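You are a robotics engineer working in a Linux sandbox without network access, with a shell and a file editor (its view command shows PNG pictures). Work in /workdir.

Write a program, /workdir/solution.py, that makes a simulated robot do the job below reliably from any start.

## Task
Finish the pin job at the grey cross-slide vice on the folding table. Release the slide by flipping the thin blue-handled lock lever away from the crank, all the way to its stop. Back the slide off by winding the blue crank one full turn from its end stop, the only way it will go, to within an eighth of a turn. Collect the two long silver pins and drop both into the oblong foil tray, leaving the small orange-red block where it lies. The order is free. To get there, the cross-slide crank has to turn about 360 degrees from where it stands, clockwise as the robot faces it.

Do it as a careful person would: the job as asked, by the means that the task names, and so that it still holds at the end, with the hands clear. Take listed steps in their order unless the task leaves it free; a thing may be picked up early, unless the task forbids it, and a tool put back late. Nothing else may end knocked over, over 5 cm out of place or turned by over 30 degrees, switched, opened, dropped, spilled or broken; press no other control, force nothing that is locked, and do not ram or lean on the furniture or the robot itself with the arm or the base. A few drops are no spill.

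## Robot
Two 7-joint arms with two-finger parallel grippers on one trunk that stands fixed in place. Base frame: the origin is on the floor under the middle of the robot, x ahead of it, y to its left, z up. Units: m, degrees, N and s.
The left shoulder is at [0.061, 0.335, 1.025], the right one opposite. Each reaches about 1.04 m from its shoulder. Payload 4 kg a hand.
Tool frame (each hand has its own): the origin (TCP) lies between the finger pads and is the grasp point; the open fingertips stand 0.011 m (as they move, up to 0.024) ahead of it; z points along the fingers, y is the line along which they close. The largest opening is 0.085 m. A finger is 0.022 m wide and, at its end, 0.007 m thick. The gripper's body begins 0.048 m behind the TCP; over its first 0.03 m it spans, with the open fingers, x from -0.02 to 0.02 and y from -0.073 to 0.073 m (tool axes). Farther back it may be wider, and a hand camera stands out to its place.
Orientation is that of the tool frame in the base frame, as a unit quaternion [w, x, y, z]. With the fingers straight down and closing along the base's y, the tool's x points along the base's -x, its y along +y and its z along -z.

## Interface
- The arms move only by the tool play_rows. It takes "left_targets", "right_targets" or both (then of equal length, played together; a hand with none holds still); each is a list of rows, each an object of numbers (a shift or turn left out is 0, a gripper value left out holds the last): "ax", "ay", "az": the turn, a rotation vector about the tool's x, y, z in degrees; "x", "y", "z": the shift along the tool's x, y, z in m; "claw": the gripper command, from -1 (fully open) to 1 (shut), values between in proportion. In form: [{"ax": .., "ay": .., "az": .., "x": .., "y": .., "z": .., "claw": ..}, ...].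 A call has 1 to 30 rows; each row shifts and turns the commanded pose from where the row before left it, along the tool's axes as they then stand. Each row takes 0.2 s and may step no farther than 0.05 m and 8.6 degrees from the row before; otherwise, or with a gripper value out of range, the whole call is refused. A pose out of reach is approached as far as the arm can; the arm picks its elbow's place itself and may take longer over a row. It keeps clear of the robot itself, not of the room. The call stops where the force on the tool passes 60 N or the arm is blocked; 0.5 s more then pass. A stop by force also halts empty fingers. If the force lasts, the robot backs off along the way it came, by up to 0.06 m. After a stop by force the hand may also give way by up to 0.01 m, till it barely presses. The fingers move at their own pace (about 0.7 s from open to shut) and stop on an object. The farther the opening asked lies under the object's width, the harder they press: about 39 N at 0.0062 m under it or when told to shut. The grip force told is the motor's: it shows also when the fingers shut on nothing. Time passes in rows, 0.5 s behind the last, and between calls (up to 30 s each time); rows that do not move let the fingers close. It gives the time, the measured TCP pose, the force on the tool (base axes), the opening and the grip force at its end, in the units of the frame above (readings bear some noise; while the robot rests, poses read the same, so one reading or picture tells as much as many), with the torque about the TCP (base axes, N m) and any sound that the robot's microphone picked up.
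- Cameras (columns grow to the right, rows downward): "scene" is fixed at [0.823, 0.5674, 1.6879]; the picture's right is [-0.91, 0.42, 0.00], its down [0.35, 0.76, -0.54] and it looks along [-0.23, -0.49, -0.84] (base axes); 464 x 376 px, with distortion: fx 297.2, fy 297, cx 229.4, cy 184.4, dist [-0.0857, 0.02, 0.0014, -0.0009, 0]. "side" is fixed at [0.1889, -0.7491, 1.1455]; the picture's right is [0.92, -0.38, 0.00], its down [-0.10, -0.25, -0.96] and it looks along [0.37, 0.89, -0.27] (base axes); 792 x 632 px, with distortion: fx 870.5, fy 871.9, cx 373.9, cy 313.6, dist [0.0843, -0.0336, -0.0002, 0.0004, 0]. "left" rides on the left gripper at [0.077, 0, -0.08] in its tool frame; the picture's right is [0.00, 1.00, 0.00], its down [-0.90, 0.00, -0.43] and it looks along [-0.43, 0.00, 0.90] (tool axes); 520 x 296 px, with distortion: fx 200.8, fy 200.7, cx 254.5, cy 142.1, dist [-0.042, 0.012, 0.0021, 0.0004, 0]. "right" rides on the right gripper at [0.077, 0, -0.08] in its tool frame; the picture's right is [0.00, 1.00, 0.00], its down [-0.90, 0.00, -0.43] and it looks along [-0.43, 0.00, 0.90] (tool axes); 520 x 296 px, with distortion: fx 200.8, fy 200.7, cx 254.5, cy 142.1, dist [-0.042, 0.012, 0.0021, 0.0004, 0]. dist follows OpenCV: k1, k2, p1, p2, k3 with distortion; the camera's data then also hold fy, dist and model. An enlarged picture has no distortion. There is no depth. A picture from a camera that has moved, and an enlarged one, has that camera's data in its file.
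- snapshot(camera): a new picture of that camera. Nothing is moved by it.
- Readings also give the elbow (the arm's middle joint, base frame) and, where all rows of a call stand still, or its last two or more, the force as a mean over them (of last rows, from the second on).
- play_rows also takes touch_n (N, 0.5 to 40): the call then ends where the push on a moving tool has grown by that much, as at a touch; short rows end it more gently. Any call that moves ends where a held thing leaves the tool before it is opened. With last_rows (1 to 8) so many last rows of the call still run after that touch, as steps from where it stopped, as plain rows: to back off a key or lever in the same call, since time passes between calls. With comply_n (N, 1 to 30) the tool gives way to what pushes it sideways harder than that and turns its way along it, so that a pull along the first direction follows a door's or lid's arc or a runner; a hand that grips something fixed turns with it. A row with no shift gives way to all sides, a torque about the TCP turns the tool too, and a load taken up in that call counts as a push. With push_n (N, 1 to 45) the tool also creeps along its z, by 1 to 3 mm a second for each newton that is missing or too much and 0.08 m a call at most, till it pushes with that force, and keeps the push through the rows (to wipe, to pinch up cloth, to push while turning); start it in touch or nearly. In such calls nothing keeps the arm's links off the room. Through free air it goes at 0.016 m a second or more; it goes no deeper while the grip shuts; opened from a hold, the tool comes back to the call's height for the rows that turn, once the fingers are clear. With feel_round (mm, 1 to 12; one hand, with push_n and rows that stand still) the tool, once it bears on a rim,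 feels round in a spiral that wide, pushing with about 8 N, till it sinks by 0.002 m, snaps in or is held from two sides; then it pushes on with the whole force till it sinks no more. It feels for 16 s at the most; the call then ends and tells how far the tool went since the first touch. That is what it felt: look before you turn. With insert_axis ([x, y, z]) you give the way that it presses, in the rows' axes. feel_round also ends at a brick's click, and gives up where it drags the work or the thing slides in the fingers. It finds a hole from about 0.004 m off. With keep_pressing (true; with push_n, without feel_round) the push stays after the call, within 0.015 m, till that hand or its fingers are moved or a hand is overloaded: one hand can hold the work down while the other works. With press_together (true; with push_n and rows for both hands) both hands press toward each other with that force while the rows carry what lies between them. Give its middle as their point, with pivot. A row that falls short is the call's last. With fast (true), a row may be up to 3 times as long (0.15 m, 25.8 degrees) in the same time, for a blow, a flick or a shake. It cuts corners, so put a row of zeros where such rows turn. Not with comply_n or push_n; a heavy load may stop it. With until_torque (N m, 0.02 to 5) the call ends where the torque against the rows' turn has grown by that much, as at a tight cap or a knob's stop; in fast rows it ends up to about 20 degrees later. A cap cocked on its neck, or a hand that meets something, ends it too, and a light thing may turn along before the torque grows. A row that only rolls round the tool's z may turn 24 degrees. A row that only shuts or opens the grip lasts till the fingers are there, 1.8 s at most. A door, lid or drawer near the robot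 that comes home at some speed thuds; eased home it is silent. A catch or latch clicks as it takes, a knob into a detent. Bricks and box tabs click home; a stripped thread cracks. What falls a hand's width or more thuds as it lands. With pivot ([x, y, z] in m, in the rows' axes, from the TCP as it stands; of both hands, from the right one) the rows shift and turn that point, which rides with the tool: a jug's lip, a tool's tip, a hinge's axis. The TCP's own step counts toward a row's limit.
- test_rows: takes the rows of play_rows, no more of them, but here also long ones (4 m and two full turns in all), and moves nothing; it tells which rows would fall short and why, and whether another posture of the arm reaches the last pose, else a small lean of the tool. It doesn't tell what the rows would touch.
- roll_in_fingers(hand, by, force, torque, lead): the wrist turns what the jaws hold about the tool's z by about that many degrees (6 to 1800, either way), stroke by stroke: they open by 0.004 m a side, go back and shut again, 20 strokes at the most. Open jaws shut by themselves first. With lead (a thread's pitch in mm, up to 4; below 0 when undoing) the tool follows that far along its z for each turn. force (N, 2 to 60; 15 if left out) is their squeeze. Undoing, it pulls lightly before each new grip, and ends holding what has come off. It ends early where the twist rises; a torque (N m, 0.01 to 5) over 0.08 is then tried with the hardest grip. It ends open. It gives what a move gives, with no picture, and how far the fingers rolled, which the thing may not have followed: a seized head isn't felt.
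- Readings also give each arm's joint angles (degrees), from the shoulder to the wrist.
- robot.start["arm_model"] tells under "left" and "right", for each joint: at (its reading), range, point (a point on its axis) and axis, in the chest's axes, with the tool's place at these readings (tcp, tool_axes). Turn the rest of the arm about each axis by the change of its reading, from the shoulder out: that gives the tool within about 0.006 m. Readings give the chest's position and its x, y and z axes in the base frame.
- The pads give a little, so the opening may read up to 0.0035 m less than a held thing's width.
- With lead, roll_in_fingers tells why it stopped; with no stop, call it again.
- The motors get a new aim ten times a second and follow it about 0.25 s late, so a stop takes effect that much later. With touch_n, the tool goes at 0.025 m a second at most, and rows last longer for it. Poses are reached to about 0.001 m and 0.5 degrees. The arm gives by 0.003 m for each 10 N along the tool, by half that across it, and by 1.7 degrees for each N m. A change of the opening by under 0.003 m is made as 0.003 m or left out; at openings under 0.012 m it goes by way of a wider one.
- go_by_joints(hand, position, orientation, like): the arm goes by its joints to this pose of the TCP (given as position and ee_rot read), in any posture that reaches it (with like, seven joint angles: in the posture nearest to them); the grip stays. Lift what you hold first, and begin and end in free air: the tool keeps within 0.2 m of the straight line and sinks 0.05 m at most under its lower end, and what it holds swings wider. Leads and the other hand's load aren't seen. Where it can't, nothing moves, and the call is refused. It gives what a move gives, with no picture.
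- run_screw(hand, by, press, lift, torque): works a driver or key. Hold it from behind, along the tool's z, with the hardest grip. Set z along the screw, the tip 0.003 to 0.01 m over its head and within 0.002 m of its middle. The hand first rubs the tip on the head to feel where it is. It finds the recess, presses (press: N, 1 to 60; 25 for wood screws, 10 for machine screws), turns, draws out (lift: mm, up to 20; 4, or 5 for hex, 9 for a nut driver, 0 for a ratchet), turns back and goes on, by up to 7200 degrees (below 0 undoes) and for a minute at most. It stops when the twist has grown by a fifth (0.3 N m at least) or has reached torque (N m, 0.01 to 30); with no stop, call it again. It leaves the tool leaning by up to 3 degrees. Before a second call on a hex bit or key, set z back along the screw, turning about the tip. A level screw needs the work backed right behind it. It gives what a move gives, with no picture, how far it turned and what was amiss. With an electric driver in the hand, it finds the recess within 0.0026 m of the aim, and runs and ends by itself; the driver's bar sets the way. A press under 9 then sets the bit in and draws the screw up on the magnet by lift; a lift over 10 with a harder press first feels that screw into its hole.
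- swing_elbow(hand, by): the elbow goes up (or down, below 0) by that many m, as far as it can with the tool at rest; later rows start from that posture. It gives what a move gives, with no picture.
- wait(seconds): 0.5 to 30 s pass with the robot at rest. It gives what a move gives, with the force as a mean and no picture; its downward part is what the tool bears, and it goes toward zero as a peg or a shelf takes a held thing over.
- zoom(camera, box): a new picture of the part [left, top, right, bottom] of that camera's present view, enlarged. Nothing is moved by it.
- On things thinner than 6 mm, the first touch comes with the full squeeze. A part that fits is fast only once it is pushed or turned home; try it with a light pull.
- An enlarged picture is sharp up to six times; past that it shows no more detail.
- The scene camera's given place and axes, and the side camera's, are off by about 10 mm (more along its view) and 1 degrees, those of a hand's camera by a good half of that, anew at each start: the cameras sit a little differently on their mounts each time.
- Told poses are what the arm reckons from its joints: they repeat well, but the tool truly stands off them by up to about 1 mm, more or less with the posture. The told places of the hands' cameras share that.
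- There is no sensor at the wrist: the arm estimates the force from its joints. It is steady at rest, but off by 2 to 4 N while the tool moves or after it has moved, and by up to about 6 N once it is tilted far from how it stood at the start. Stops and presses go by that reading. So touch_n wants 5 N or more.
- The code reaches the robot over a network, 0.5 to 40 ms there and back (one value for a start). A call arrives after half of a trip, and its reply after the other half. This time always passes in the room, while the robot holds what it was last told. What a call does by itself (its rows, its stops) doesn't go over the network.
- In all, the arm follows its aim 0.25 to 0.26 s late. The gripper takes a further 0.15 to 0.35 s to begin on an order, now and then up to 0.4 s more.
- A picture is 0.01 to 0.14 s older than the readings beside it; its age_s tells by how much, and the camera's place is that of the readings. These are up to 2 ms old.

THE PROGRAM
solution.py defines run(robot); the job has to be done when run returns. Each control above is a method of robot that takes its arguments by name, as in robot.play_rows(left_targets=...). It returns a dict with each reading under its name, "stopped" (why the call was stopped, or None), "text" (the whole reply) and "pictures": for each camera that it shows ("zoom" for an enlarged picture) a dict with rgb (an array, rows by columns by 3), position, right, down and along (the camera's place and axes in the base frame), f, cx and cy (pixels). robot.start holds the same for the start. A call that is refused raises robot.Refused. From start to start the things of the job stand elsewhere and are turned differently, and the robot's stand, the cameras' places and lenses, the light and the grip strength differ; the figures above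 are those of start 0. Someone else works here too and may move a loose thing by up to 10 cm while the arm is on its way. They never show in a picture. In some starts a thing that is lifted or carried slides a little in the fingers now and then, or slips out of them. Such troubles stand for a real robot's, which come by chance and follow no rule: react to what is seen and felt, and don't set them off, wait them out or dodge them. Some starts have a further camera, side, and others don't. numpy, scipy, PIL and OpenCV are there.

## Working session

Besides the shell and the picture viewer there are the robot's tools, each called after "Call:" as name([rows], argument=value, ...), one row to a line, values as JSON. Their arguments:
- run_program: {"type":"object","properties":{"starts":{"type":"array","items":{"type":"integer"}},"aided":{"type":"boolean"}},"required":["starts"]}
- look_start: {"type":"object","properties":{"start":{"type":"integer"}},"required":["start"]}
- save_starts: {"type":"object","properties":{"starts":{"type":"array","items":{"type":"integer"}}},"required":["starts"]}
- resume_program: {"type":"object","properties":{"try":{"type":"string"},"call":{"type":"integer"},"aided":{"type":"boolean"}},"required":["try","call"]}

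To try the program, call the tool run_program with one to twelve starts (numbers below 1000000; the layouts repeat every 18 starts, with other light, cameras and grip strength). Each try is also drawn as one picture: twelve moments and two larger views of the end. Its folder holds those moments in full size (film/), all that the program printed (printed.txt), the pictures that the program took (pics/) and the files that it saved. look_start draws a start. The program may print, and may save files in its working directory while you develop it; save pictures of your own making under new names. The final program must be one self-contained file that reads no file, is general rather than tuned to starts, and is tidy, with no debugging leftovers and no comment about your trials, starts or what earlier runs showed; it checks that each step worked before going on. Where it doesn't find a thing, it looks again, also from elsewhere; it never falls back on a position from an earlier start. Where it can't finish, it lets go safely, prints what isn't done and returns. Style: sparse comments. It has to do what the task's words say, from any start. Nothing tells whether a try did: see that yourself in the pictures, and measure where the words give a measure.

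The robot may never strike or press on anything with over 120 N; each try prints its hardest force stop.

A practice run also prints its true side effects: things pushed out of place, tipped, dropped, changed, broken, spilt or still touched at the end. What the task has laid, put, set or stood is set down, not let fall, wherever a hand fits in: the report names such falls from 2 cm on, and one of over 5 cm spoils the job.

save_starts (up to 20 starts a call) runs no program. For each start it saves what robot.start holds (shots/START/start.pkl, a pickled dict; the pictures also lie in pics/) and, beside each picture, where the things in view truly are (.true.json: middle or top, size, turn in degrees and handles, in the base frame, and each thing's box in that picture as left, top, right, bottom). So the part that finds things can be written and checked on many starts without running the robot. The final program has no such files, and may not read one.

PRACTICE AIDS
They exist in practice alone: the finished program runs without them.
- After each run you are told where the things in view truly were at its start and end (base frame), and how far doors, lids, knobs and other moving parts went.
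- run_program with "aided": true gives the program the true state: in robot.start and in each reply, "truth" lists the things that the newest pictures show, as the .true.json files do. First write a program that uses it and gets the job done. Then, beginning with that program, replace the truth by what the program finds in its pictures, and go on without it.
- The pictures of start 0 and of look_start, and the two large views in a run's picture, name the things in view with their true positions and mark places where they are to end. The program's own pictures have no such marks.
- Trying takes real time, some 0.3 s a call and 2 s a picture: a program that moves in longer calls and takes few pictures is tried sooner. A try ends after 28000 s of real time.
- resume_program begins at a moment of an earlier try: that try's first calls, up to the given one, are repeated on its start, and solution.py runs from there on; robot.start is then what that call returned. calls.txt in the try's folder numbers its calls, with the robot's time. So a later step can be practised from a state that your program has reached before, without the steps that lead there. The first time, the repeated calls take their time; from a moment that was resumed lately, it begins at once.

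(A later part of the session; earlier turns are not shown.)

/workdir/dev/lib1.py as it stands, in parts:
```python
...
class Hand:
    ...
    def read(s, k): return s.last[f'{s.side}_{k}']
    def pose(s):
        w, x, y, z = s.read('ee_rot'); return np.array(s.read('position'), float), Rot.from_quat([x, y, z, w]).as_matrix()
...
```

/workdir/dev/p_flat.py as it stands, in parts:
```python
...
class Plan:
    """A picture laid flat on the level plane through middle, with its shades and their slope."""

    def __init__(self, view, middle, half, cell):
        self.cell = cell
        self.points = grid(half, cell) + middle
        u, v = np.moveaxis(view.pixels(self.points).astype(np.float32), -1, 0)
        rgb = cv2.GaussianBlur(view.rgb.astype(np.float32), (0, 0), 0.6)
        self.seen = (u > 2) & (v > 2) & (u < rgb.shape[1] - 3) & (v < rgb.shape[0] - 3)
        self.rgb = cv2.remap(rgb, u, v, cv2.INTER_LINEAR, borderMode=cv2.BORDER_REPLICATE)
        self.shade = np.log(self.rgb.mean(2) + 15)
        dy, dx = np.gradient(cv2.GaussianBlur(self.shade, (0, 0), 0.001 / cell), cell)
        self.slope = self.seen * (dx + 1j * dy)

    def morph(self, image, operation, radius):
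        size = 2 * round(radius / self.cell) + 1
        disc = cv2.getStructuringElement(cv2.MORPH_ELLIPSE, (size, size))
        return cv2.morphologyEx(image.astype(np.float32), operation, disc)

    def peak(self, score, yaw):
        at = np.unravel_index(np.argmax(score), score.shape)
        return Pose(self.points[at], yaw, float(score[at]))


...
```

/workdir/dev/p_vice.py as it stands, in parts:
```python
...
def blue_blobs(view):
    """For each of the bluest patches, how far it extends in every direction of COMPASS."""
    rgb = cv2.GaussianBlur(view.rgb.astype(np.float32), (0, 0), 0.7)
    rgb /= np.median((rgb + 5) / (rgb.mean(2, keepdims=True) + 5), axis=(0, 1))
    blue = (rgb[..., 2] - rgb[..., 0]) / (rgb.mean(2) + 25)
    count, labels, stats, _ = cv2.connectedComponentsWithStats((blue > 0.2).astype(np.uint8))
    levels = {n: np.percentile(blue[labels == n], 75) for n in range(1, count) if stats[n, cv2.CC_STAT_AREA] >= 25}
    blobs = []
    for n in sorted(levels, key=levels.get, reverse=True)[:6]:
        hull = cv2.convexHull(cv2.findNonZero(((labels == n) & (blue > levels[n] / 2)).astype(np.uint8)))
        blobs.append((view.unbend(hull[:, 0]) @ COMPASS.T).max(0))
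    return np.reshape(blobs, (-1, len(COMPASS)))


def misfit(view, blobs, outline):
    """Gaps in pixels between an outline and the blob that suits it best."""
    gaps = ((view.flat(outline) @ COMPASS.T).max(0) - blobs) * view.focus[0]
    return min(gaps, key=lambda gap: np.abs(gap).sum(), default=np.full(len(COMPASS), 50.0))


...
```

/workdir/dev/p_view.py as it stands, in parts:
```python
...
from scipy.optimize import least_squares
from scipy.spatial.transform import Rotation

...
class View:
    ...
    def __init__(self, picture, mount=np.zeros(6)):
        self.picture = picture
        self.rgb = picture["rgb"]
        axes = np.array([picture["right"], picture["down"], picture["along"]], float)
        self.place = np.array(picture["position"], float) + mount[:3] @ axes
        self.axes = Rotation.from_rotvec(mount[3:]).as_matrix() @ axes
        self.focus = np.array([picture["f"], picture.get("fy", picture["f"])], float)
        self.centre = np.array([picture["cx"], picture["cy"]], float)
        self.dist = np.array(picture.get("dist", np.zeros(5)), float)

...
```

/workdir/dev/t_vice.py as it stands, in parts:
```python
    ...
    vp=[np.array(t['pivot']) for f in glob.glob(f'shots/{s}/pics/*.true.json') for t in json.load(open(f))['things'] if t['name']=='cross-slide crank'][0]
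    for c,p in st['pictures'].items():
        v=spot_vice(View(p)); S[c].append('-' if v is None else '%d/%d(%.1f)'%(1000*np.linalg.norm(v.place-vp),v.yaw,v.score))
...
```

View /workdir/m2.png

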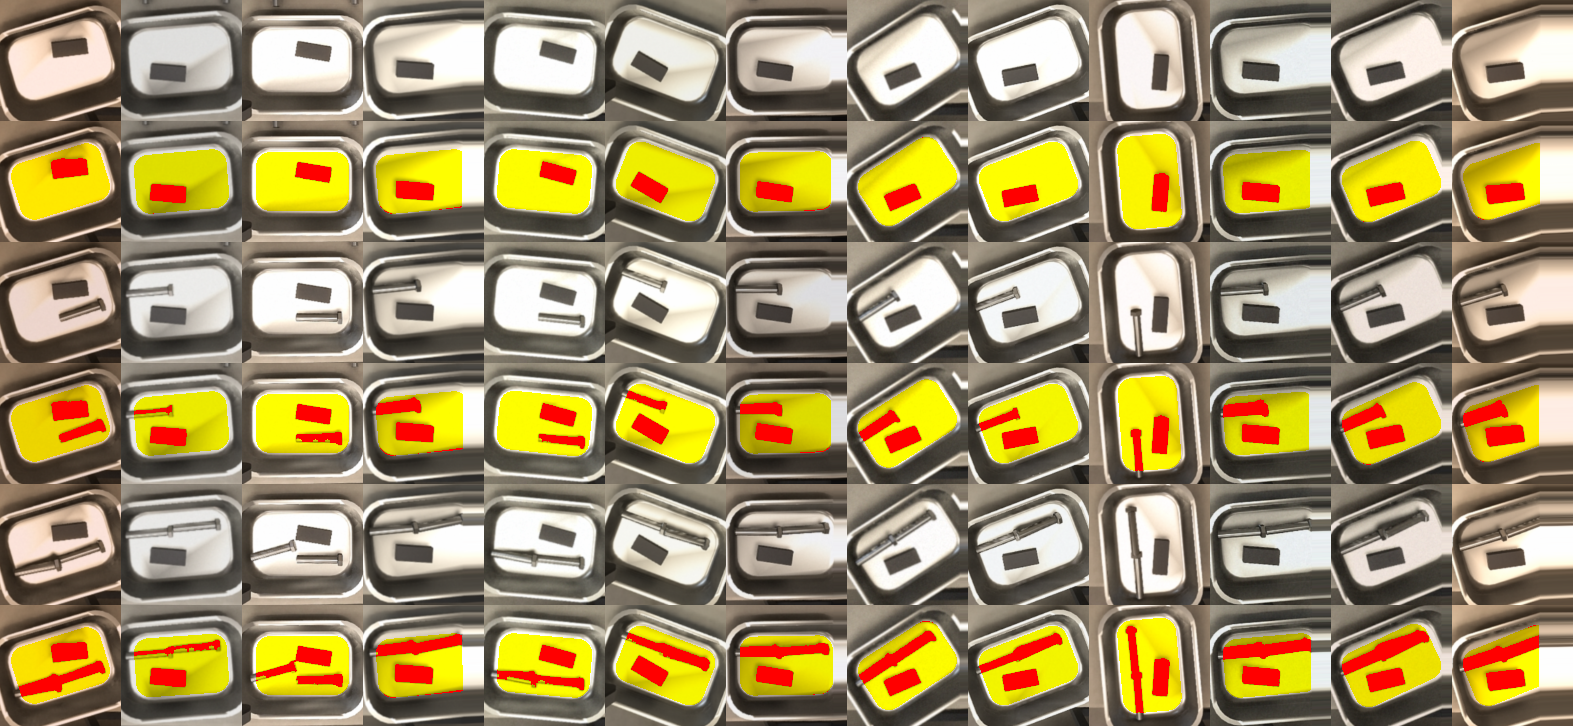

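View /workdir/m1.png

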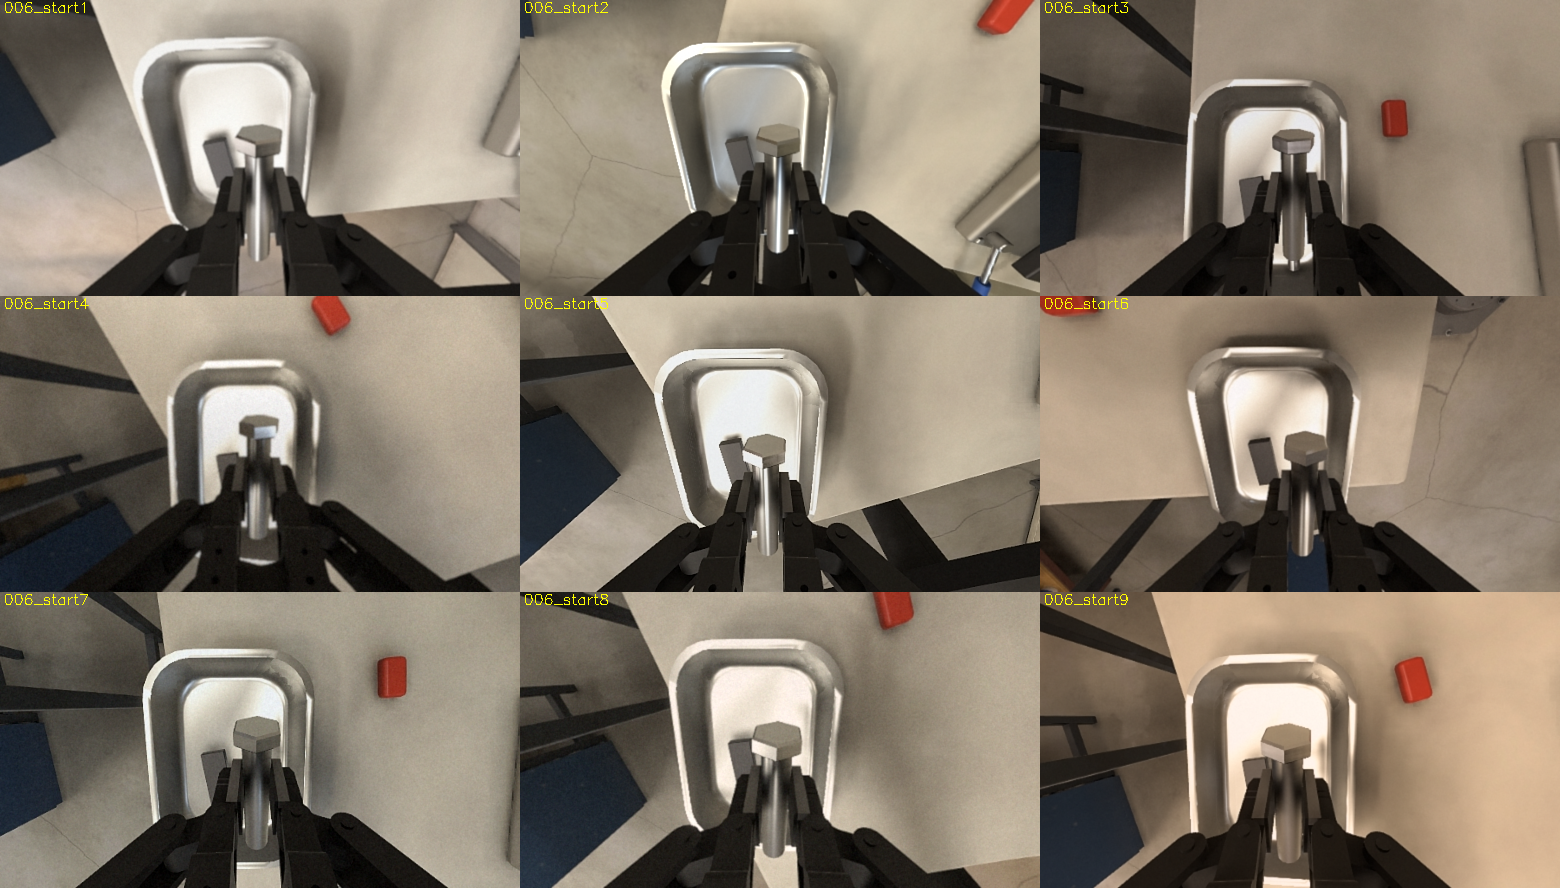

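```bash
cd /workdir && cat > solution.py <<'E'
"""Releases the vice's slide, winds its crank one turn and puts the two pins into the foil tray."""

import itertools

import cv2
import numpy as np
from scipy.optimize import least_squares
from scipy.spatial.transform import Rotation

X, Y, Z = np.eye(3)
COMPASS = np.array([[np.cos(a), np.sin(a)] for a in np.arange(16) * np.pi / 8])

# The robot; points and directions of the hand are in the tool frame.
LEFT_SHOULDER, WRIST_REACH, WRIST_BEHIND = np.array([0.061, 0.335, 1.025]), 0.715, 0.3095
WORK_MIDDLE = np.array([0.6, -0.1, 0.85])
FULL_OPENING, FINGERTIP = 0.085, 0.022
FINGER_BACK = [(0.007, FINGERTIP), (0.012, -0.012), (0.028, -0.028), (0.04, -0.048)]
CAMERA, GAZE = np.array([0.077, 0, -0.08]), np.array([-0.2, 0, 0.98])
MOUNT_PLAY = np.array([0.004, 0.004, 0.007, 0.007, 0.007, 0.007])

# The vice, in its own frame; handles are (length, radius).
CRANK_HUB, CRANK_ARM, CRANK_HANDLE = np.array([-0.08, 0, 0]), 0.04, (0.057, 0.0116)
LEVER_PIVOT, LEVER_ARM, LEVER_HANDLE = np.array([0.10, 0.13, -0.017]), 0.139, (0.087, 0.0082)
LEVER_LOCKED, LEVER_OPEN, LEVER_TILT = 27.5, -22.5, 3.4
VICE_HALF_WIDTH, VICE_AXIS_HEIGHT = 0.19, 0.075

# The loose things; outlines are (half length, half width, corner radius).
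PINS, PIN_LENGTH, PIN_HEIGHT, PIN_GRIP = 2, 0.092, 0.009, (0.010, 0.031)
TRAY_RIM, TRAY_FLOOR, TRAY_HEIGHT = (0.1205, 0.0855, 0.045), (0.099, 0.065, 0.035), 0.05
RELEASE_OPENING = 0.028


class Trouble(Exception):
    """A step did not work and can't be put right."""


def turn(axis, degrees):
    return Rotation.from_rotvec(np.asarray(axis, float) * degrees, degrees=True).as_matrix()


def down(yaw, roll=0.0, pitch=0.0):
    """Tool axes with the fingers down and this heading, then tilted about the base's y and x."""
    return turn(X, roll) @ turn(Y, -pitch) @ turn(Z, yaw) @ turn(Y, 180)


def outside(local, outline):
    """Signed distance from a rounded rectangle."""
    over = np.abs(local[..., :2]) - outline[:2] + outline[2]
    return np.linalg.norm(np.maximum(over, 0), axis=-1) + np.minimum(over.max(-1), 0) - outline[2]


def grid(half, cell):
    steps = np.arange(-round(half / cell), round(half / cell) + 1) * cell
    x, y = np.meshgrid(steps, steps)
    return np.stack([x, y, 0 * x], -1)


def match(image, kernel):
    return cv2.filter2D(image.astype(np.float32), -1, kernel.astype(np.float32), borderType=cv2.BORDER_CONSTANT)


def rod(length, radius):
    return np.array([[end, *(radius * point)] for end in (-length / 2, length / 2) for point in COMPASS])


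class Pose:
    """Place and heading of a thing that lies level, with a measure of how well it was seen."""

    def __init__(self, place, yaw, score=0.0):
        self.place, self.yaw, self.score = np.array(place, float), yaw, score
        self.axes = turn(Z, yaw)

    def world(self, local):
        return self.place + np.asarray(local, float) @ self.axes.T

    def local(self, points):
        return (points - self.place) @ self.axes

    def distance(self, other):
        return np.linalg.norm((self.place - other.place)[:2])


class Vice(Pose):
    """The origin is where the crank's axis leaves the vice, and x runs along that axis."""

    lever, crank = LEVER_LOCKED, 0.0

    def lever_middle(self, angle):
        return self.world(LEVER_PIVOT - LEVER_ARM * turn(Z, angle) @ X)

    def crank_middle(self, angle):
        return self.world(CRANK_HUB - CRANK_ARM * turn(X, angle) @ Y)

    def lever_outline(self, angle):
        return self.lever_middle(angle) + rod(*LEVER_HANDLE) @ (turn(Z, self.yaw + angle) @ turn(Y, LEVER_TILT)).T

    def crank_outline(self, angle):
        return self.crank_middle(angle) + rod(*CRANK_HANDLE) @ self.axes.T

    def between_handles(self):
        return (self.crank_middle(self.crank) + self.lever_middle(self.lever)) / 2


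class View:
    """A picture with its camera; mount is a shift and a turn that correct the camera's told place."""

    def __init__(self, picture, mount=(0.0,) * 6):
        self.picture, self.rgb = picture, picture["rgb"]
        axes = np.array([picture["right"], picture["down"], picture["along"]], float)
        self.place = np.array(picture["position"], float) + mount[:3] @ axes
        self.axes = Rotation.from_rotvec(mount[3:]).as_matrix() @ axes
        self.focus = np.array([picture["f"], picture.get("fy", picture["f"])], float)
        self.centre = np.array([picture["cx"], picture["cy"]], float)
        self.dist = np.array(picture.get("dist", np.zeros(5)), float)

    def flat(self, points):
        local = (points - self.place) @ self.axes.T
        return local[..., :2] / np.maximum(local[..., 2:], 1e-3)

    def pixels(self, points):
        x, y = np.moveaxis(np.clip(self.flat(points), -2, 2), -1, 0)
        k1, k2, p1, p2, k3 = self.dist
        r = x * x + y * y
        gain = 1 + r * (k1 + r * (k2 + r * k3))
        bent = [x * gain + 2 * p1 * x * y + p2 * (r + 2 * x * x), y * gain + p1 * (r + 2 * y * y) + 2 * p2 * x * y]
        return np.stack(bent, -1) * self.focus + self.centre

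    def unbend(self, pixels):
        bent = ((np.asarray(pixels, float) - self.centre) / self.focus).reshape(-1, 1, 2)
        return cv2.undistortPoints(bent, np.eye(3), self.dist).reshape(-1, 2)

    def raised(self, points, height):
        """Where the lines of sight to these points pass that height."""
        return points + (self.place - points) * (height - points[..., 2:]) / (self.place[2] - points[..., 2:])


class Plan:
    """A picture laid flat on the level plane through middle, with its shades and their slope."""

    def __init__(self, view, middle, half, cell):
        self.cell = cell
        self.points = grid(half, cell) + middle
        u, v = np.moveaxis(view.pixels(self.points).astype(np.float32), -1, 0)
        rgb = cv2.GaussianBlur(view.rgb.astype(np.float32), (0, 0), 0.6)
        self.seen = (u > 2) & (v > 2) & (u < rgb.shape[1] - 3) & (v < rgb.shape[0] - 3)
        self.rgb = cv2.remap(rgb, u, v, cv2.INTER_LINEAR, borderMode=cv2.BORDER_REPLICATE)
        self.shade = np.log(self.rgb.mean(2) + 15)
        dy, dx = np.gradient(cv2.GaussianBlur(self.shade, (0, 0), 0.001 / cell), cell)
        self.slope = self.seen * (dx + 1j * dy)

    def morph(self, image, operation, radius):
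        size = 2 * round(radius / self.cell) + 1
        disc = cv2.getStructuringElement(cv2.MORPH_ELLIPSE, (size, size))
        return cv2.morphologyEx(image.astype(np.float32), operation, disc)

    def peak(self, score, yaw):
        at = np.unravel_index(np.argmax(score), score.shape)
        return Pose(self.points[at], yaw, float(score[at]))


def best(poses):
    return max(poses, key=lambda pose: pose.score, default=None)


def blue_blobs(view):
    """For each of the bluest patches, how far it extends in every direction of COMPASS."""
    rgb = cv2.GaussianBlur(view.rgb.astype(np.float32), (0, 0), 0.7)
    rgb /= np.median((rgb + 5) / (rgb.mean(2, keepdims=True) + 5), axis=(0, 1))
    blue = (rgb[..., 2] - rgb[..., 0]) / (rgb.mean(2) + 25)
    count, labels, stats, _ = cv2.connectedComponentsWithStats((blue > 0.2).astype(np.uint8))
    levels = {n: np.percentile(blue[labels == n], 75) for n in range(1, count) if stats[n, cv2.CC_STAT_AREA] >= 25}
    blobs = []
    for n in sorted(levels, key=levels.get, reverse=True)[:6]:
        hull = cv2.convexHull(cv2.findNonZero(((labels == n) & (blue > levels[n] / 2)).astype(np.uint8)))
        blobs.append((view.unbend(hull[:, 0]) @ COMPASS.T).max(0))
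    return np.reshape(blobs, (-1, len(COMPASS)))


def misfit(view, blobs, outline):
    """Gaps in pixels between an outline and the blob that suits it best."""
    gaps = ((view.flat(outline) @ COMPASS.T).max(0) - blobs) * view.focus[0]
    return min(gaps, key=lambda gap: np.abs(gap).sum(), default=np.full(len(COMPASS), 50.0))


def fit_vice(sights, vice, slack):
    """Moves the vice (by about slack) and the camera's mount till the handles fit; None if they don't."""

    def unpack(values):
        return Vice(vice.place + values[:3] * slack, vice.yaw + values[3] * slack * 100), values[4:] * MOUNT_PLAY

    def gaps(values):
        moved, mount = unpack(values)
        outlines = moved.crank_outline(vice.crank), moved.lever_outline(vice.lever)
        views = [(View(view.picture, mount), blobs) for view, blobs in sights]
        return np.concatenate([misfit(*sight, outline) for sight in views for outline in outlines] + [values])

    fit = least_squares(gaps, np.zeros(10), loss="soft_l1", max_nfev=30)
    moved, mount = unpack(fit.x)
    moved.score = -np.abs(fit.fun[:-10]).mean()
    return (moved, mount) if moved.score > -1.3 else None


def spot_vice(view):
    """The vice from a single view, by trying each pair of blue blobs as crank and lever."""
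    unplaced, found = Vice(np.zeros(3), 0), []
    crank, lever = unplaced.crank_middle(0), unplaced.lever_middle(LEVER_LOCKED)
    for pair in itertools.permutations(blue_blobs(view), 2):
        rays = np.column_stack([pair @ COMPASS * 2 / len(COMPASS), np.ones(2)]) @ view.axes
        depth = np.linalg.lstsq(rays.T * [-1, 1], lever - crank, rcond=None)[0].mean()
        guess = Vice(view.place + depth * rays[0] - crank, 0)
        fit = 0.1 < depth < 2.5 and fit_vice([(view, np.array(pair))], guess, 0.2)
        if fit and abs(fit[0].yaw) < 45 and np.linalg.norm(fit[0].place - WORK_MIDDLE) < 0.5:
            found.append(fit[0])
    return best(found)


def find_tray(view, near, reach, yaws):
    """The best match of the tray's rim within reach of near, which lies at table height."""

    def search(middle, reach, cell, yaws):
        plan, found = Plan(view, middle, reach + 0.15, cell), []
        grain = plan.slope ** 2 / (np.abs(plan.slope) ** 2 + 20 ** 2)
        within = np.abs(plan.points - middle).max(-1) <= reach
        for yaw in yaws:
            gap = outside(grid(0.15, cell) @ turn(Z, yaw), TRAY_RIM)
            dy, dx = np.gradient(gap, cell)
            band = np.exp(-(gap / 0.006) ** 4)
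            across = (dx + 1j * dy) ** 2 * band / band.sum()
            found.append(plan.peak(within * (match(grain.real, across.real) + match(grain.imag, across.imag)), yaw))
        return best(found)

    rough = search(near + Z * TRAY_HEIGHT, reach, 0.003, yaws)
    fine = search(rough.place, 0.006, 0.0015, rough.yaw + np.arange(-4, 5))
    return Pose(fine.place - Z * TRAY_HEIGHT, fine.yaw, fine.score)


def find_load(view, tray):
    """Spots of the tray's floor, in the tray's frame and 2 mm apart, on which something lies."""
    plan = Plan(view, tray.place + Z * PIN_HEIGHT, 0.12, 0.002)
    local = tray.local(plan.points)
    floor = plan.seen & (outside(local, TRAY_FLOOR) < -0.008)
    if not floor.any():
        return np.zeros((0, 3))
    marked = (plan.shade < np.percentile(plan.shade[floor], 70) - 0.45) | (np.abs(plan.slope) > 50)
    solid = plan.morph(plan.morph(floor & marked, cv2.MORPH_CLOSE, 0.004), cv2.MORPH_OPEN, 0.004)
    return local[solid > 0]


def find_pins(view, near, reach, visible):
    """Grey, sharp-edged bars as large as a pin with plain table round them."""
    plan = Plan(view, near + Z * PIN_HEIGHT, reach + 0.07, 0.0015)
    counts = plan.seen & visible(plan.points)
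    if not counts.any():
        return []
    tint = np.log(plan.rgb + 15) - np.median(np.log(plan.rgb[counts] + 15), axis=0)
    dim = -tint.mean(-1)
    foreign = plan.morph((dim > 0.8) | (np.ptp(tint, axis=-1) > 0.5), cv2.MORPH_OPEN, 0.005)
    grey = counts * (1 - plan.morph(foreign, cv2.MORPH_DILATE, 0.008))
    sharp = counts * plan.morph(np.clip(np.abs(plan.slope) / 25 - 0.6, 0, 1), cv2.MORPH_CLOSE, 0.006)
    busy = np.where(counts, np.maximum(sharp, np.clip(dim / 0.3 - 1, 0, 1)), 0.4)

    def scores_along(yaw):
        along, across, _ = np.moveaxis(grid(0.07, plan.cell) @ turn(Z, yaw), -1, 0)
        rise = (plan.slope * np.exp(-1j * np.radians(yaw))).imag
        sides = [plan.morph(grey * np.clip(sign * rise / 25 - 0.5, 0, 1), cv2.MORPH_DILATE, 0.012) for sign in (1, -1)]
        ridge = np.minimum(grey * sharp, np.minimum(*sides))
        thirds = [(np.abs(along - at) < 0.014) & (np.abs(across) < 0.008) for at in (-0.028, 0, 0.028)]
        flanks = (np.abs(along) < 0.04) & (np.abs(np.abs(across) - 0.024) < 0.005)
        ends = (np.abs(np.abs(along) - 0.062) < 0.006) & (np.abs(across) < 0.01)
        clutter = sum(match(busy, part / part.sum()) for part in (flanks, ends))
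        return np.min([match(ridge, part / part.sum()) for part in thirds], 0) - clutter / 2

    def centred(pin):
        local = pin.local(plan.points)
        weight = grey * sharp * (outside(local, (0.053, 0.015, 0.005)) < 0)
        spots = local @ [1, 1j, 0]
        middle = np.average(spots, weights=weight)
        skew = np.angle(np.average((spots - middle) ** 2, weights=weight), deg=True) / 2
        return Pose(pin.world([middle.real, middle.imag, 0]), pin.yaw + skew, pin.score)

    yaws, pins = np.arange(0, 180, 7.5), []
    scores = np.array([scores_along(yaw) for yaw in yaws])
    while len(pins) < 5 and scores.max() > 0.45:
        pin = best(map(plan.peak, scores, yaws))
        scores[:, outside(pin.local(plan.points), (0.07, 0.018, 0.01)) < 0] = 0
        pins.append(centred(centred(centred(pin))))
    return pins


def finger_points(opening):
    """Points on the outside of the fingers, from the middle between their tips."""
    return np.array([[x, side * (opening / 2 + y), z - FINGERTIP]
                     for x in (-0.012, 0.012) for side in (-1, 1) for y, z in FINGER_BACK])


def room_beside(tray, points):
    """How far points stay from the tray for a hand that comes down outside it."""
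    local = tray.local(points)
    return np.maximum(outside(local, TRAY_RIM) - 0.005, local[..., 2] - TRAY_HEIGHT)


def room_within(tray, points):
    """How far points stay from the tray's sloping wall for a hand that comes down inside it."""
    local = tray.local(points)
    share = np.clip(local[..., 2] / TRAY_HEIGHT, 0, 1)
    wall = (1 - share) * outside(local, TRAY_FLOOR) + share * (outside(local, TRAY_RIM) + 0.005)
    return np.maximum(-wall, local[..., 2] - TRAY_HEIGHT)


def overreach(place, axes):
    return np.linalg.norm(place - WRIST_BEHIND * axes[:, 2] - LEFT_SHOULDER, axis=-1) - WRIST_REACH


def best_lean(spot, yaw, opening, room):
    """The least leaning tool axes with which the left fingertips reach spot and keep their room, and their cost."""
    options = []
    for sideways, lengthwise in itertools.product(range(-36, 37, 3), repeat=2):
        axes = turn(Z, yaw) @ down(0, sideways, lengthwise)
        if overreach(spot + Z * 0.07, axes) < 0:
            squeeze = max(0.008 - room(spot + finger_points(opening) @ axes.T).min(), 0)
            options.append((squeeze + (sideways ** 2 + lengthwise ** 2) * 1e-5, axes))
    if not options:
        raise Trouble("the place is out of reach")
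    return min(options, key=lambda option: option[0])


def plan_grasp(pin, tray):
    """Where on the table the fingertips go, the tool's heading and axes, and the opening."""
    yaw, options = (pin.yaw - 45) % 180 + 45, []
    for shift, opening in itertools.product((0, -0.012, 0.012, -0.024, 0.024), (0.045, 0.03)):
        spot = pin.world([shift, 0, -PIN_HEIGHT])
        cost, axes = best_lean(spot, yaw, opening, lambda points: room_beside(tray, points))
        options.append((cost + 0.2 * abs(shift) - 0.15 * opening, spot, yaw, axes, opening))
    return min(options, key=lambda option: option[0])[1:]


def plan_release(tray, load, held_yaw, overhang):
    """The roomiest spot and heading in the tray for a pin whose middle is overhang along the tool's x."""
    spots = grid(0.07, 0.005).reshape(-1, 3)
    spots = spots[outside(spots, TRAY_FLOOR) < -0.015]
    pin = np.outer(np.linspace(-0.5, 0.5, 7) * PIN_LENGTH + overhang, X)
    tips = np.array([[x, y, 0] for x in (-0.008, 0.008) for y in (-0.011, 0.011)])
    taken = cKDTree(np.vstack([load * [1, 1, 0], [1, 1, 0]]))
    options = []
    for yaw in np.arange(max(45, held_yaw - 130), min(240, held_yaw + 130), 7.5):
        points = spots[:, None] + np.vstack([pin, tips]) @ down(yaw - tray.yaw).T
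        room = np.minimum(-outside(points, TRAY_FLOOR), taken.query(points)[0]).min(1) - 0.01
        stretch = np.maximum(overreach(tray.world(spots) + Z * 0.07, down(yaw)), 0)
        score = np.minimum(room, 0.012) + 0.1 * room - 0.08 * stretch
        options.append(Pose(tray.world(spots[score.argmax()]), yaw, score.max()))
    return best(options)


class Hand:
    def __init__(self, robot, side):
        self.robot, self.side = robot, side
        self.reply, self.mount = robot.start, np.zeros(6)

    @property
    def place(self):
        return np.array(self.reply[f"{self.side}_position"], float)

    @property
    def axes(self):
        return Rotation.from_quat(np.roll(self.reply[f"{self.side}_ee_rot"], -1)).as_matrix()

    def holds_pin(self):
        return PIN_GRIP[0] < self.reply[f"{self.side}_gripper_width"] < PIN_GRIP[1]

    def play(self, rows, **options):
        self.reply = self.robot.play_rows(**{f"{self.side}_targets": rows}, **options)
        return not self.reply["stopped"]

    def grip(self, opening):
        self.play([{"claw": 1 - 2 * opening / FULL_OPENING}])

    def follow(self, path, step=0.04, **options):
        """Goes through the poses of path; False if it was stopped."""
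        place, axes, rows = self.place, self.axes, []
        for goal, goal_axes in path:
            twist = Rotation.from_matrix(axes.T @ goal_axes).as_rotvec(degrees=True)
            count = int(max(np.linalg.norm(goal - place) / step, np.linalg.norm(twist) / 8)) + 1
            for _ in range(count):
                values = [*((goal - place) / count @ axes), *(twist / count)]
                rows.append(dict(zip(("x", "y", "z", "ax", "ay", "az"), map(float, values))))
                axes = axes @ turn(twist, 1 / count)
            place = goal
        return all(self.play(rows[n:n + 30], **options) for n in range(0, len(rows), 30))

    def move(self, place, axes, **options):
        return self.follow([(np.array(place, float), axes)], **options)

    def shift(self, by, **options):
        return self.move(self.place + by, self.axes, **options)

    def travel(self, place, axes):
        """A move through free air, which has to arrive."""
        for _ in range(2):
            self.move(place, axes)
            if np.linalg.norm(self.place - place) < 0.01 and np.trace(self.axes.T @ axes) > 2.995:
                return
        raise Trouble(f"the {self.side} hand didn't get where it was sent")

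    def face(self, target, axes, distance):
        self.travel(target - axes @ (CAMERA + distance * GAZE), axes)

    def view(self):
        return View(self.robot.snapshot(camera=self.side)["pictures"][self.side], self.mount)

    def zoom(self, view, middle, half):
        """An enlarged view of the level square round middle."""
        corners = view.pixels(grid(half, half) + middle).reshape(-1, 2)
        size = np.array(view.rgb.shape[1::-1])
        low = np.clip(corners.min(0), 0, size - 60)
        box = [int(edge) for edge in (*low, *np.clip(corners.max(0), low + 60, size))]
        return View(self.robot.zoom(camera=self.side, box=box)["pictures"]["zoom"], self.mount)

    def sight(self):
        view = self.view()
        return view, blue_blobs(view)


class ViceWork:
    """Finds the vice, then works its lever and crank with the right hand."""

    def __init__(self, hand):
        self.hand, self.vice = hand, None

    def rough_places(self):
        pictures = self.hand.robot.start["pictures"]
        for camera in ("right", "left", "scene"):
            yield spot_vice(View(pictures[camera]))
        for y, pitch in itertools.product((-0.3, -0.05), (0, 25)):
            self.hand.travel([0.45, y, 1.15], down(0, 0, pitch))
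            yield spot_vice(self.hand.view())

    def sights(self, vice, target, angles):
        found = []
        for yaw, roll in angles:
            self.hand.face(target, vice.axes @ down(yaw, roll), 0.25)
            found.append(self.hand.sight())
        return found

    def locate(self):
        for rough in filter(None, self.rough_places()):
            fit = fit_vice(self.sights(rough, rough.between_handles(), [(-90, 20), (0, 0), (10, -25)]), rough, 0.1)
            if fit:
                self.vice, self.hand.mount = fit
                return self.vice
        raise Trouble("the vice wasn't found")

    def measure(self, outline, angles):
        """The angle at which a handle stands, seen from two sides."""
        target = np.mean([outline(angle) for angle in angles], axis=(0, 1))
        for views in ([(0, 20), (0, -20)], [(-45, -30), (-45, 10)]):
            sights = self.sights(self.vice, target, views)
            errors = [np.mean([np.abs(misfit(*sight, outline(angle))) for sight in sights]) for angle in angles]
            if min(errors) < 3:
                return angles[np.argmin(errors)]
        raise Trouble("the handle can't be seen")

    def straddle(self, place, axes, opening):
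        """Brings the open fingers down round a handle."""
        self.hand.travel(place - 0.07 * axes[:, 2], axes)
        self.hand.grip(opening)
        return self.hand.move(place, axes, step=0.02, touch_n=10)

    def withdraw(self):
        self.hand.shift(-0.07 * self.hand.axes[:, 2])
        self.hand.grip(FULL_OPENING)

    def release_lever(self):
        hand, vice = self.hand, self.vice

        def at(angle):
            return vice.lever_middle(angle) + Z * 0.002, down(vice.yaw + min(angle, 20))

        for _ in range(3):
            at_stop = False
            if self.straddle(*at(vice.lever), 0.042):
                swing = np.arange(vice.lever - 4, LEVER_OPEN, -4)
                creep = np.arange(LEVER_OPEN + 1, LEVER_OPEN - 16, -0.6)
                at_stop = not (hand.follow(map(at, swing), touch_n=15) and hand.follow(map(at, creep), touch_n=7))
                hand.shift(-0.008 * hand.axes[:, 1])
            self.withdraw()
            vice.lever = self.measure(vice.lever_outline, np.arange(LEVER_OPEN - 10, LEVER_LOCKED + 5, 0.5))
            if at_stop and vice.lever < LEVER_OPEN + 3:
                return
        raise Trouble("the lever isn't at its stop")

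    def wind_crank(self):
        for _ in range(6):
            self.half_turn(0 if self.vice.crank < 160 else 180)
            self.vice.crank = self.measure(self.vice.crank_outline, self.vice.crank + np.arange(-90, 270))
            if abs(self.vice.crank - 360) < 15:
                return
        raise Trouble(f"the crank stands at {self.vice.crank:.0f} of 360 degrees")

    def half_turn(self, base):
        """Pushes the handle round with one jaw; the hand rolls so that this jaw stays behind it."""
        hand, vice = self.hand, self.vice

        def at(angle, lead):
            axes = vice.axes @ down(0, np.clip(angle - base - 90, -45, 45))
            return vice.crank_middle(angle) - 0.004 * vice.axes[:, 0] + lead * axes[:, 1], axes

        lead = 0.007 if base == 0 else -0.007
        if self.straddle(at(vice.crank, 0)[0], vice.axes @ down(0), 0.042):
            hand.move(*at(vice.crank, 0))
            if hand.follow([at(angle, lead) for angle in np.linspace(vice.crank, base + 180, 37)], touch_n=25):
                hand.move(*at(base + 180, 0))
            hand.move(hand.place, vice.axes @ down(0))
        self.withdraw()


class PinWork:
    """Carries the pins into the tray with the left hand, looking afresh after every try."""

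    def __init__(self, hand, vice):
        self.hand, self.vice = hand, vice
        self.middle = vice.world([0.17, VICE_HALF_WIDTH + 0.22, -VICE_AXIS_HEIGHT])
        self.tray, self.load, self.delivered, self.decoys = None, None, 0, []

    def calibrate(self):
        """Corrects this hand's camera by the vice's handles, whose places are known."""
        for yaw, roll in ((180, -20), (150, -30), (200, -10)):
            self.hand.face(self.vice.between_handles(), down(yaw, roll, 15), 0.3)
            fit = fit_vice([self.hand.sight()], self.vice, 0.0005)
            if fit:
                self.hand.mount = fit[1]
                return

    def overlook(self, target, distance=0.42):
        for pitch in range(14, 50, 3):
            axes = down(180, 0, pitch)
            if overreach(target - axes @ (CAMERA + distance * GAZE), axes) < 0:
                break
        self.hand.face(target, axes, distance)
        return self.hand.view()

    def lookouts(self):
        return [self.middle + [x, y, 0] for x, y in ((0, 0), (0.15, 0), (-0.1, 0), (0, 0.2), (0.1, -0.12))]

    def survey_tray(self):
        """Finds the tray and what lies in it, and counts a pin if that has grown."""
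        yaws = np.arange(-90, 90, 6) + (self.tray.yaw if self.tray else 0)
        for target in ([self.tray.place] if self.tray else []) + self.lookouts():
            view = self.overlook(target)
            tray = find_tray(view, target, 0.25, yaws)
            if tray.score > 0.3 and np.linalg.norm(tray.place - target) > 0.05:
                view = self.overlook(tray.place)
            if tray.score > 0.3:
                view = self.hand.zoom(view, tray.place, 0.17)
                tray = find_tray(view, tray.place, 0.05, yaws)
            if tray.score > 0.45:
                load = find_load(view, tray)
                self.delivered += self.load is not None and len(load) > len(self.load) + 150
                self.tray, self.load = tray, load
                return
        raise Trouble("the tray wasn't found")

    def pins_in(self, view, near, reach):
        def visible(points):
            rim = self.tray.local(view.raised(points, self.tray.place[2] + TRAY_HEIGHT))
            off_tray = (outside(rim, TRAY_RIM) > 0.012) & (outside(self.tray.local(points), TRAY_FLOOR) > 0.012)
            return off_tray & (self.vice.local(points)[..., 1] > VICE_HALF_WIDTH)

        return find_pins(self.hand.zoom(view, near, reach), near, reach, visible)

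    def loose_pin(self):
        """A pin that lies outside the tray; the search is wider and keener while one is missing."""
        missing = self.delivered < PINS
        for target in self.lookouts() if missing else [self.middle]:
            pins = self.pins_in(self.overlook(target), target - Y * 0.05, 0.19)
            pin = best(pin for pin in pins if all(pin.distance(decoy) > 0.015 for decoy in self.decoys))
            if pin and (missing or pin.score > 0.7):
                return pin
        return None

    def close_look(self, pin):
        """The pin as seen from just above it, followed if it has moved; None if there is none."""
        for _ in range(3):
            spot, _, axes, _ = plan_grasp(pin, self.tray)
            self.hand.travel(spot - 0.15 * axes[:, 2], axes)
            pins = [seen for seen in self.pins_in(self.hand.view(), spot, 0.12) if seen.score > 0.55]
            if not pins:
                self.decoys.append(pin)
                return None
            expected, pin = pin, min(pins, key=pin.distance)
            if pin.distance(expected) < 0.02:
                break
        return pin

    def lower(self, spot, axes, clear):
        """Lowers the fingertips till they touch; returns how far over spot that was."""
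        place = spot - FINGERTIP * axes[:, 2]
        if self.hand.move(place + Z * clear, axes, touch_n=8):
            self.hand.move(place - Z * 0.012, axes, step=0.002, touch_n=6)
        height = self.hand.place[2] - place[2]
        self.hand.shift(Z * 0.002)
        return height

    def rise(self):
        self.hand.shift(Z * 0.09 - 0.025 * self.hand.axes[:, 2], step=0.03)

    def pick(self, pin):
        """Returns the tool's heading and where along its x the pin's middle is; None if it isn't held."""
        hand = self.hand
        spot, yaw, axes, opening = plan_grasp(pin, self.tray)
        hand.travel(spot + Z * 0.06 - FINGERTIP * axes[:, 2], axes)
        hand.grip(opening)
        if self.lower(spot, axes, 0.014) < 0.007 + opening / 2 * abs(axes[2, 1]):
            hand.grip(0)
            if not hand.holds_pin():
                hand.grip(opening)
        self.rise()
        return (yaw, (pin.place - spot) @ down(yaw)[:, 0]) if hand.holds_pin() else None

    def tray_stayed(self):
        """Looks past the held pin, and takes the tray's new place if it isn't where it was."""
        view, tray = self.hand.view(), self.tray
        here = find_tray(view, tray.place, 0.004, [tray.yaw])
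        there = find_tray(view, tray.place, 0.13, tray.yaw + np.arange(-42, 43, 6))
        if there.score > max(here.score + 0.05, 0.22):
            self.tray = there
        return self.tray is tray

    def put(self, yaw, overhang):
        hand = self.hand
        for _ in range(4):
            goal = plan_release(self.tray, self.load, yaw, overhang)
            _, axes = best_lean(goal.place, goal.yaw, RELEASE_OPENING, lambda points: room_within(self.tray, points))
            hand.travel(goal.place + Z * 0.1 - 0.055 * axes[:, 2], axes)
            yaw = goal.yaw
            if not hand.holds_pin():
                return
            if self.tray_stayed():
                hand.travel(goal.place + Z * 0.075 - FINGERTIP * axes[:, 2], axes)
                if self.lower(goal.place + Z * 0.004, axes, 0.02) < 0.035:
                    hand.grip(RELEASE_OPENING)
                    self.rise()
                    return
                self.rise()
        raise Trouble("the pin can't be lowered into the tray")

    def put_back(self, pin):
        spot, _, axes, _ = plan_grasp(pin, self.tray)
        self.hand.move(spot + Z * 0.12, axes)
        self.lower(spot, axes, 0.014)
        self.hand.grip(RELEASE_OPENING)
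        self.rise()

    def collect(self):
        self.calibrate()
        for _ in range(9):
            self.survey_tray()
            pin = self.loose_pin()
            if pin is None:
                break
            pin = self.close_look(pin)
            hold = pin and self.pick(pin)
            try:
                if hold:
                    self.put(*hold)
            except Trouble:
                self.put_back(pin)
            self.hand.grip(FULL_OPENING)
        if self.delivered < PINS:
            raise Trouble(f"{self.delivered} of {PINS} pins are seen in the tray")


def park(hand):
    side = 1 if hand.side == "left" else -1
    hand.shift(Z * max(0.98 - hand.place[2], 0))
    hand.move([0.42, 0.4 * side, 1.1], down(120 if side > 0 else -20))


def attempt(robot, name, step):
    try:
        step()
        return True
    except (Trouble, robot.Refused) as trouble:
        print(f"Not done: {name} ({trouble}).")
        return False


def run(robot):
    left, right = Hand(robot, "left"), Hand(robot, "right")
    work = ViceWork(right)
    park(left)
    if not attempt(robot, "lever, crank and pins", work.locate):
        park(right)
        return
    wound = attempt(robot, "lever and crank", work.release_lever) and attempt(robot, "crank", work.wind_crank)
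    park(right)
    collected = attempt(robot, "pins", PinWork(left, work.vice).collect)
    park(left)
    if wound and collected:
        print(f"Done: lever at its stop, crank turned by {work.vice.crank:.0f} degrees, both pins in the tray.")
E
sed -i 's/^from scipy.spatial.transform import Rotation/from scipy.spatial import cKDTree\nfrom scipy.spatial.transform import Rotation/' solution.py
cp solution.py main.py
cat > dev/debug.py <<'E'


# ---- development wrapper
import time as _t, pickle as _p, traceback as _tb
_LOG, _PICS = [], []
def _f(v):
    if isinstance(v, Pose): return 'P(%.3f,%.3f,%.3f|%.0f|%.2f)' % (*v.place, v.yaw, v.score)
    if isinstance(v, np.ndarray): return str(np.round(v, 3).tolist()) if v.size <= 6 else 'z' + str(np.round(v[:, 2], 2).tolist()) if v.shape == (3, 3) else 'n%d' % len(v)
    if isinstance(v, (list, tuple)): return '(' + ' '.join(map(_f, v)) + ')'
    if isinstance(v, float): return '%.4g' % v
    return str(v)
def _wrap(owner, name):
    g = globals(); fn = g[name] if owner is None else getattr(owner, name)
    def w(*a, **k):
        t = _t.process_time(); r = fn(*a, **k)
        extra = ' w=%s' % a[0].hand.reply['left_gripper_width'] if owner is PinWork else ''
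        if name == 'survey_tray': extra += ' %s load %d delivered %d' % (_f(a[0].tray), len(a[0].load), a[0].delivered)
        _LOG.append('%s -> %s%s [%.1fs]' % (name, _f(r), extra, _t.process_time() - t)); return r
    if owner is None: g[name] = w
    else: setattr(owner, name, w)
for _n in ('spot_vice', 'find_tray', 'find_pins', 'plan_grasp', 'plan_release'): _wrap(None, _n)
for _n in ('locate', 'measure', 'straddle'): _wrap(ViceWork, _n)
for _n in ('calibrate', 'survey_tray', 'loose_pin', 'close_look', 'lower', 'pick', 'tray_stayed', 'put', 'put_back'): _wrap(PinWork, _n)
_play = Hand.play
def _pl(self, rows, **k):
    r = _play(self, rows, **k); s = self.side; l = self.reply
    _LOG.append('   t%.0f %s n%d %s F%s w%s J%s %s %s' % (l['clock'], s[0], len(rows), l[s + '_position'], np.round(l[s + '_force']).astype(int).tolist(), l[s + '_gripper_width'], np.round(l[s + '_joint angles']).astype(int).tolist(), (l['stopped'] or '')[:110], l.get('sound') or ''))
    return r
Hand.play = _pl
for _n in ('view', 'zoom'):
    def _mk(fn):
        def w(self, *a):
            v = fn(self, *a); _PICS.append((v.picture, self.mount)); _LOG.append('   pic %d mount %s' % (len(_PICS) - 1, np.round(self.mount * 1000).astype(int).tolist())); return v
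        return w
    setattr(Hand, _n, _mk(getattr(Hand, _n)))
_run = run
def run(robot):
    try: _run(robot)
    finally:
        open('log.txt', 'w').write('\n'.join(_LOG) + '\n'); _p.dump(_PICS, open('pics.pkl', 'wb'))
E
cat main.py dev/debug.py > solution.py
cat > dev/t_load2.py <<'E'
import pickle,glob,time,collections,json
exec(open('main.py').read())
S=collections.defaultdict(list)
for f in sorted(glob.glob('runs/00[56]*/data.pkl')):
    D=pickle.load(open(f,'rb')); T={t['name']:t for t in D[0]['truth']}; tr=T['foil pan']; c=np.array([*tr['centre'][:2],0.745])
    V={d['tag']:View(d['pic']) for d in D}
    for tag in ('Az','B0z','B1z'):
        tray=find_tray(V[tag],c,0.03,[tr['yaw']]); load=find_load(V[tag],tray); S[tag].append(len(load))
        if tag!='B1z':
            g=plan_release(tray,load,90,0); S['rel'+tag].append('%.0f'%(g.score*1000))
for k,v in S.items(): print(k,*v)
t=time.time(); print(plan_grasp(Pose([0.8,0.15,0.754],90),tray),time.time()-t)
E
python dev/t_load2.py
```

```text
Az 756 730 677 812 691 716 716 731 722 699 797 813 838
relAz 14 14 13 7 14 14 6 8 13 13 9 11 6
B0z 1419 1153 1276 1459 1252 1180 1298 1316 1199 1152 1464 1476 1531
relB0z 13 13 12 3 13 13 2 4 13 13 5 7 3
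B1z 2076 1679 1743 1998 1843 1851 1904 1924 1881 1649 2043 2273 1965
(array([0.8  , 0.15 , 0.745]), 90, array([[-1.63518542e-02, -9.87688341e-01,  1.55577501e-01],
       [-9.94521895e-01,  2.19310867e-16, -1.04528463e-01],
       [ 1.03241544e-01, -1.56434465e-01, -9.82277681e-01]]), 0.045) 0.2827413082122803
```

Call:
run_program(starts=[13,4])

```text
start 13: the program ran to its end; ended at 184 s after 124 calls; force stops 0; side effects: none; picture: runs/007_start13/film.png
truly, at the start (base frame, m): cross-slide lock lever middle [0.552, -0.149, 0.8], turned to 50.0 degrees (shut 0.0, open 50.0); cross-slide crank middle [0.48, -0.263, 0.82], turned to 0.0 degrees (shut 0.0, open 2160.0); pedal pivot pin middle [0.59, 0.099, 0.755], turned 180.0 degrees; foil pan middle [0.791, 0.256, 0.77], turned -175.0 degrees; pedal pivot pin middle [0.75, 0.096, 0.755], turned 180.0 degrees
truly, at the end (base frame, m): cross-slide lock lever middle [0.548, -0.065, 0.8], turned to -0.0 degrees (shut 0.0, open 50.0); cross-slide crank middle [0.48, -0.263, 0.822], turned to 355.4 degrees (shut 0.0, open 2160.0); pedal pivot pin middle [0.75, 0.265, 0.759], turned -68.0 degrees; foil pan middle [0.791, 0.256, 0.77], turned -175.0 degrees; pedal pivot pin middle [0.741, 0.211, 0.759], turned -109.0 degrees
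truly, parts that move: cross-slide lock lever turns from 0 (shut) to 50 (open) degrees: 50 at the start, -0 to 50 on the way, -0 at the end; cross-slide crank turns from 0 (shut) to 2160 (open) degrees: 0 at the start, 0 to 355.4 on the way, 355.4 at the end; vice slide slides from 0 (shut) to 30 (open) mm: 0 at the start, 0 to 4.9 on the way, 4.9 at the end
Not done: pins (1 of 2 pins are seen in the tray).

start 4: the program ran to its end; ended at 176 s after 112 calls; force stops 0; side effects: none; picture: runs/007_start4/film.png
truly, at the start (base frame, m): cross-slide lock lever middle [0.602, -0.149, 0.8], turned to 50.0 degrees (shut 0.0, open 50.0); cross-slide crank middle [0.53, -0.263, 0.82], turned to 0.0 degrees (shut 0.0, open 2160.0); pedal pivot pin middle [0.64, 0.099, 0.755], turned 180.0 degrees; foil pan middle [0.843, 0.29, 0.77], turned -32.0 degrees; pedal pivot pin middle [0.8, 0.096, 0.755], turned 180.0 degrees
truly, at the end (base frame, m): cross-slide lock lever middle [0.598, -0.065, 0.8], turned to -0.0 degrees (shut 0.0, open 50.0); cross-slide crank middle [0.53, -0.263, 0.82], turned to 359.3 degrees (shut 0.0, open 2160.0); pedal pivot pin middle [0.896, 0.285, 0.759], turned -176.0 degrees; foil pan middle [0.843, 0.29, 0.77], turned -32.0 degrees; pedal pivot pin middle [0.83, 0.257, 0.759], turned -111.0 degrees
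truly, parts that move: cross-slide lock lever turns from 0 (shut) to 50 (open) degrees: 50 at the start, -0 to 50 on the way, -0 at the end; cross-slide crank turns from 0 (shut) to 2160 (open) degrees: 0 at the start, 0 to 359.3 on the way, 359.3 at the end; vice slide slides from 0 (shut) to 30 (open) mm: 0 at the start, 0 to 5 on the way, 5 at the end
Done: lever at its stop, crank turned by 359 degrees, both pins in the tray.
```

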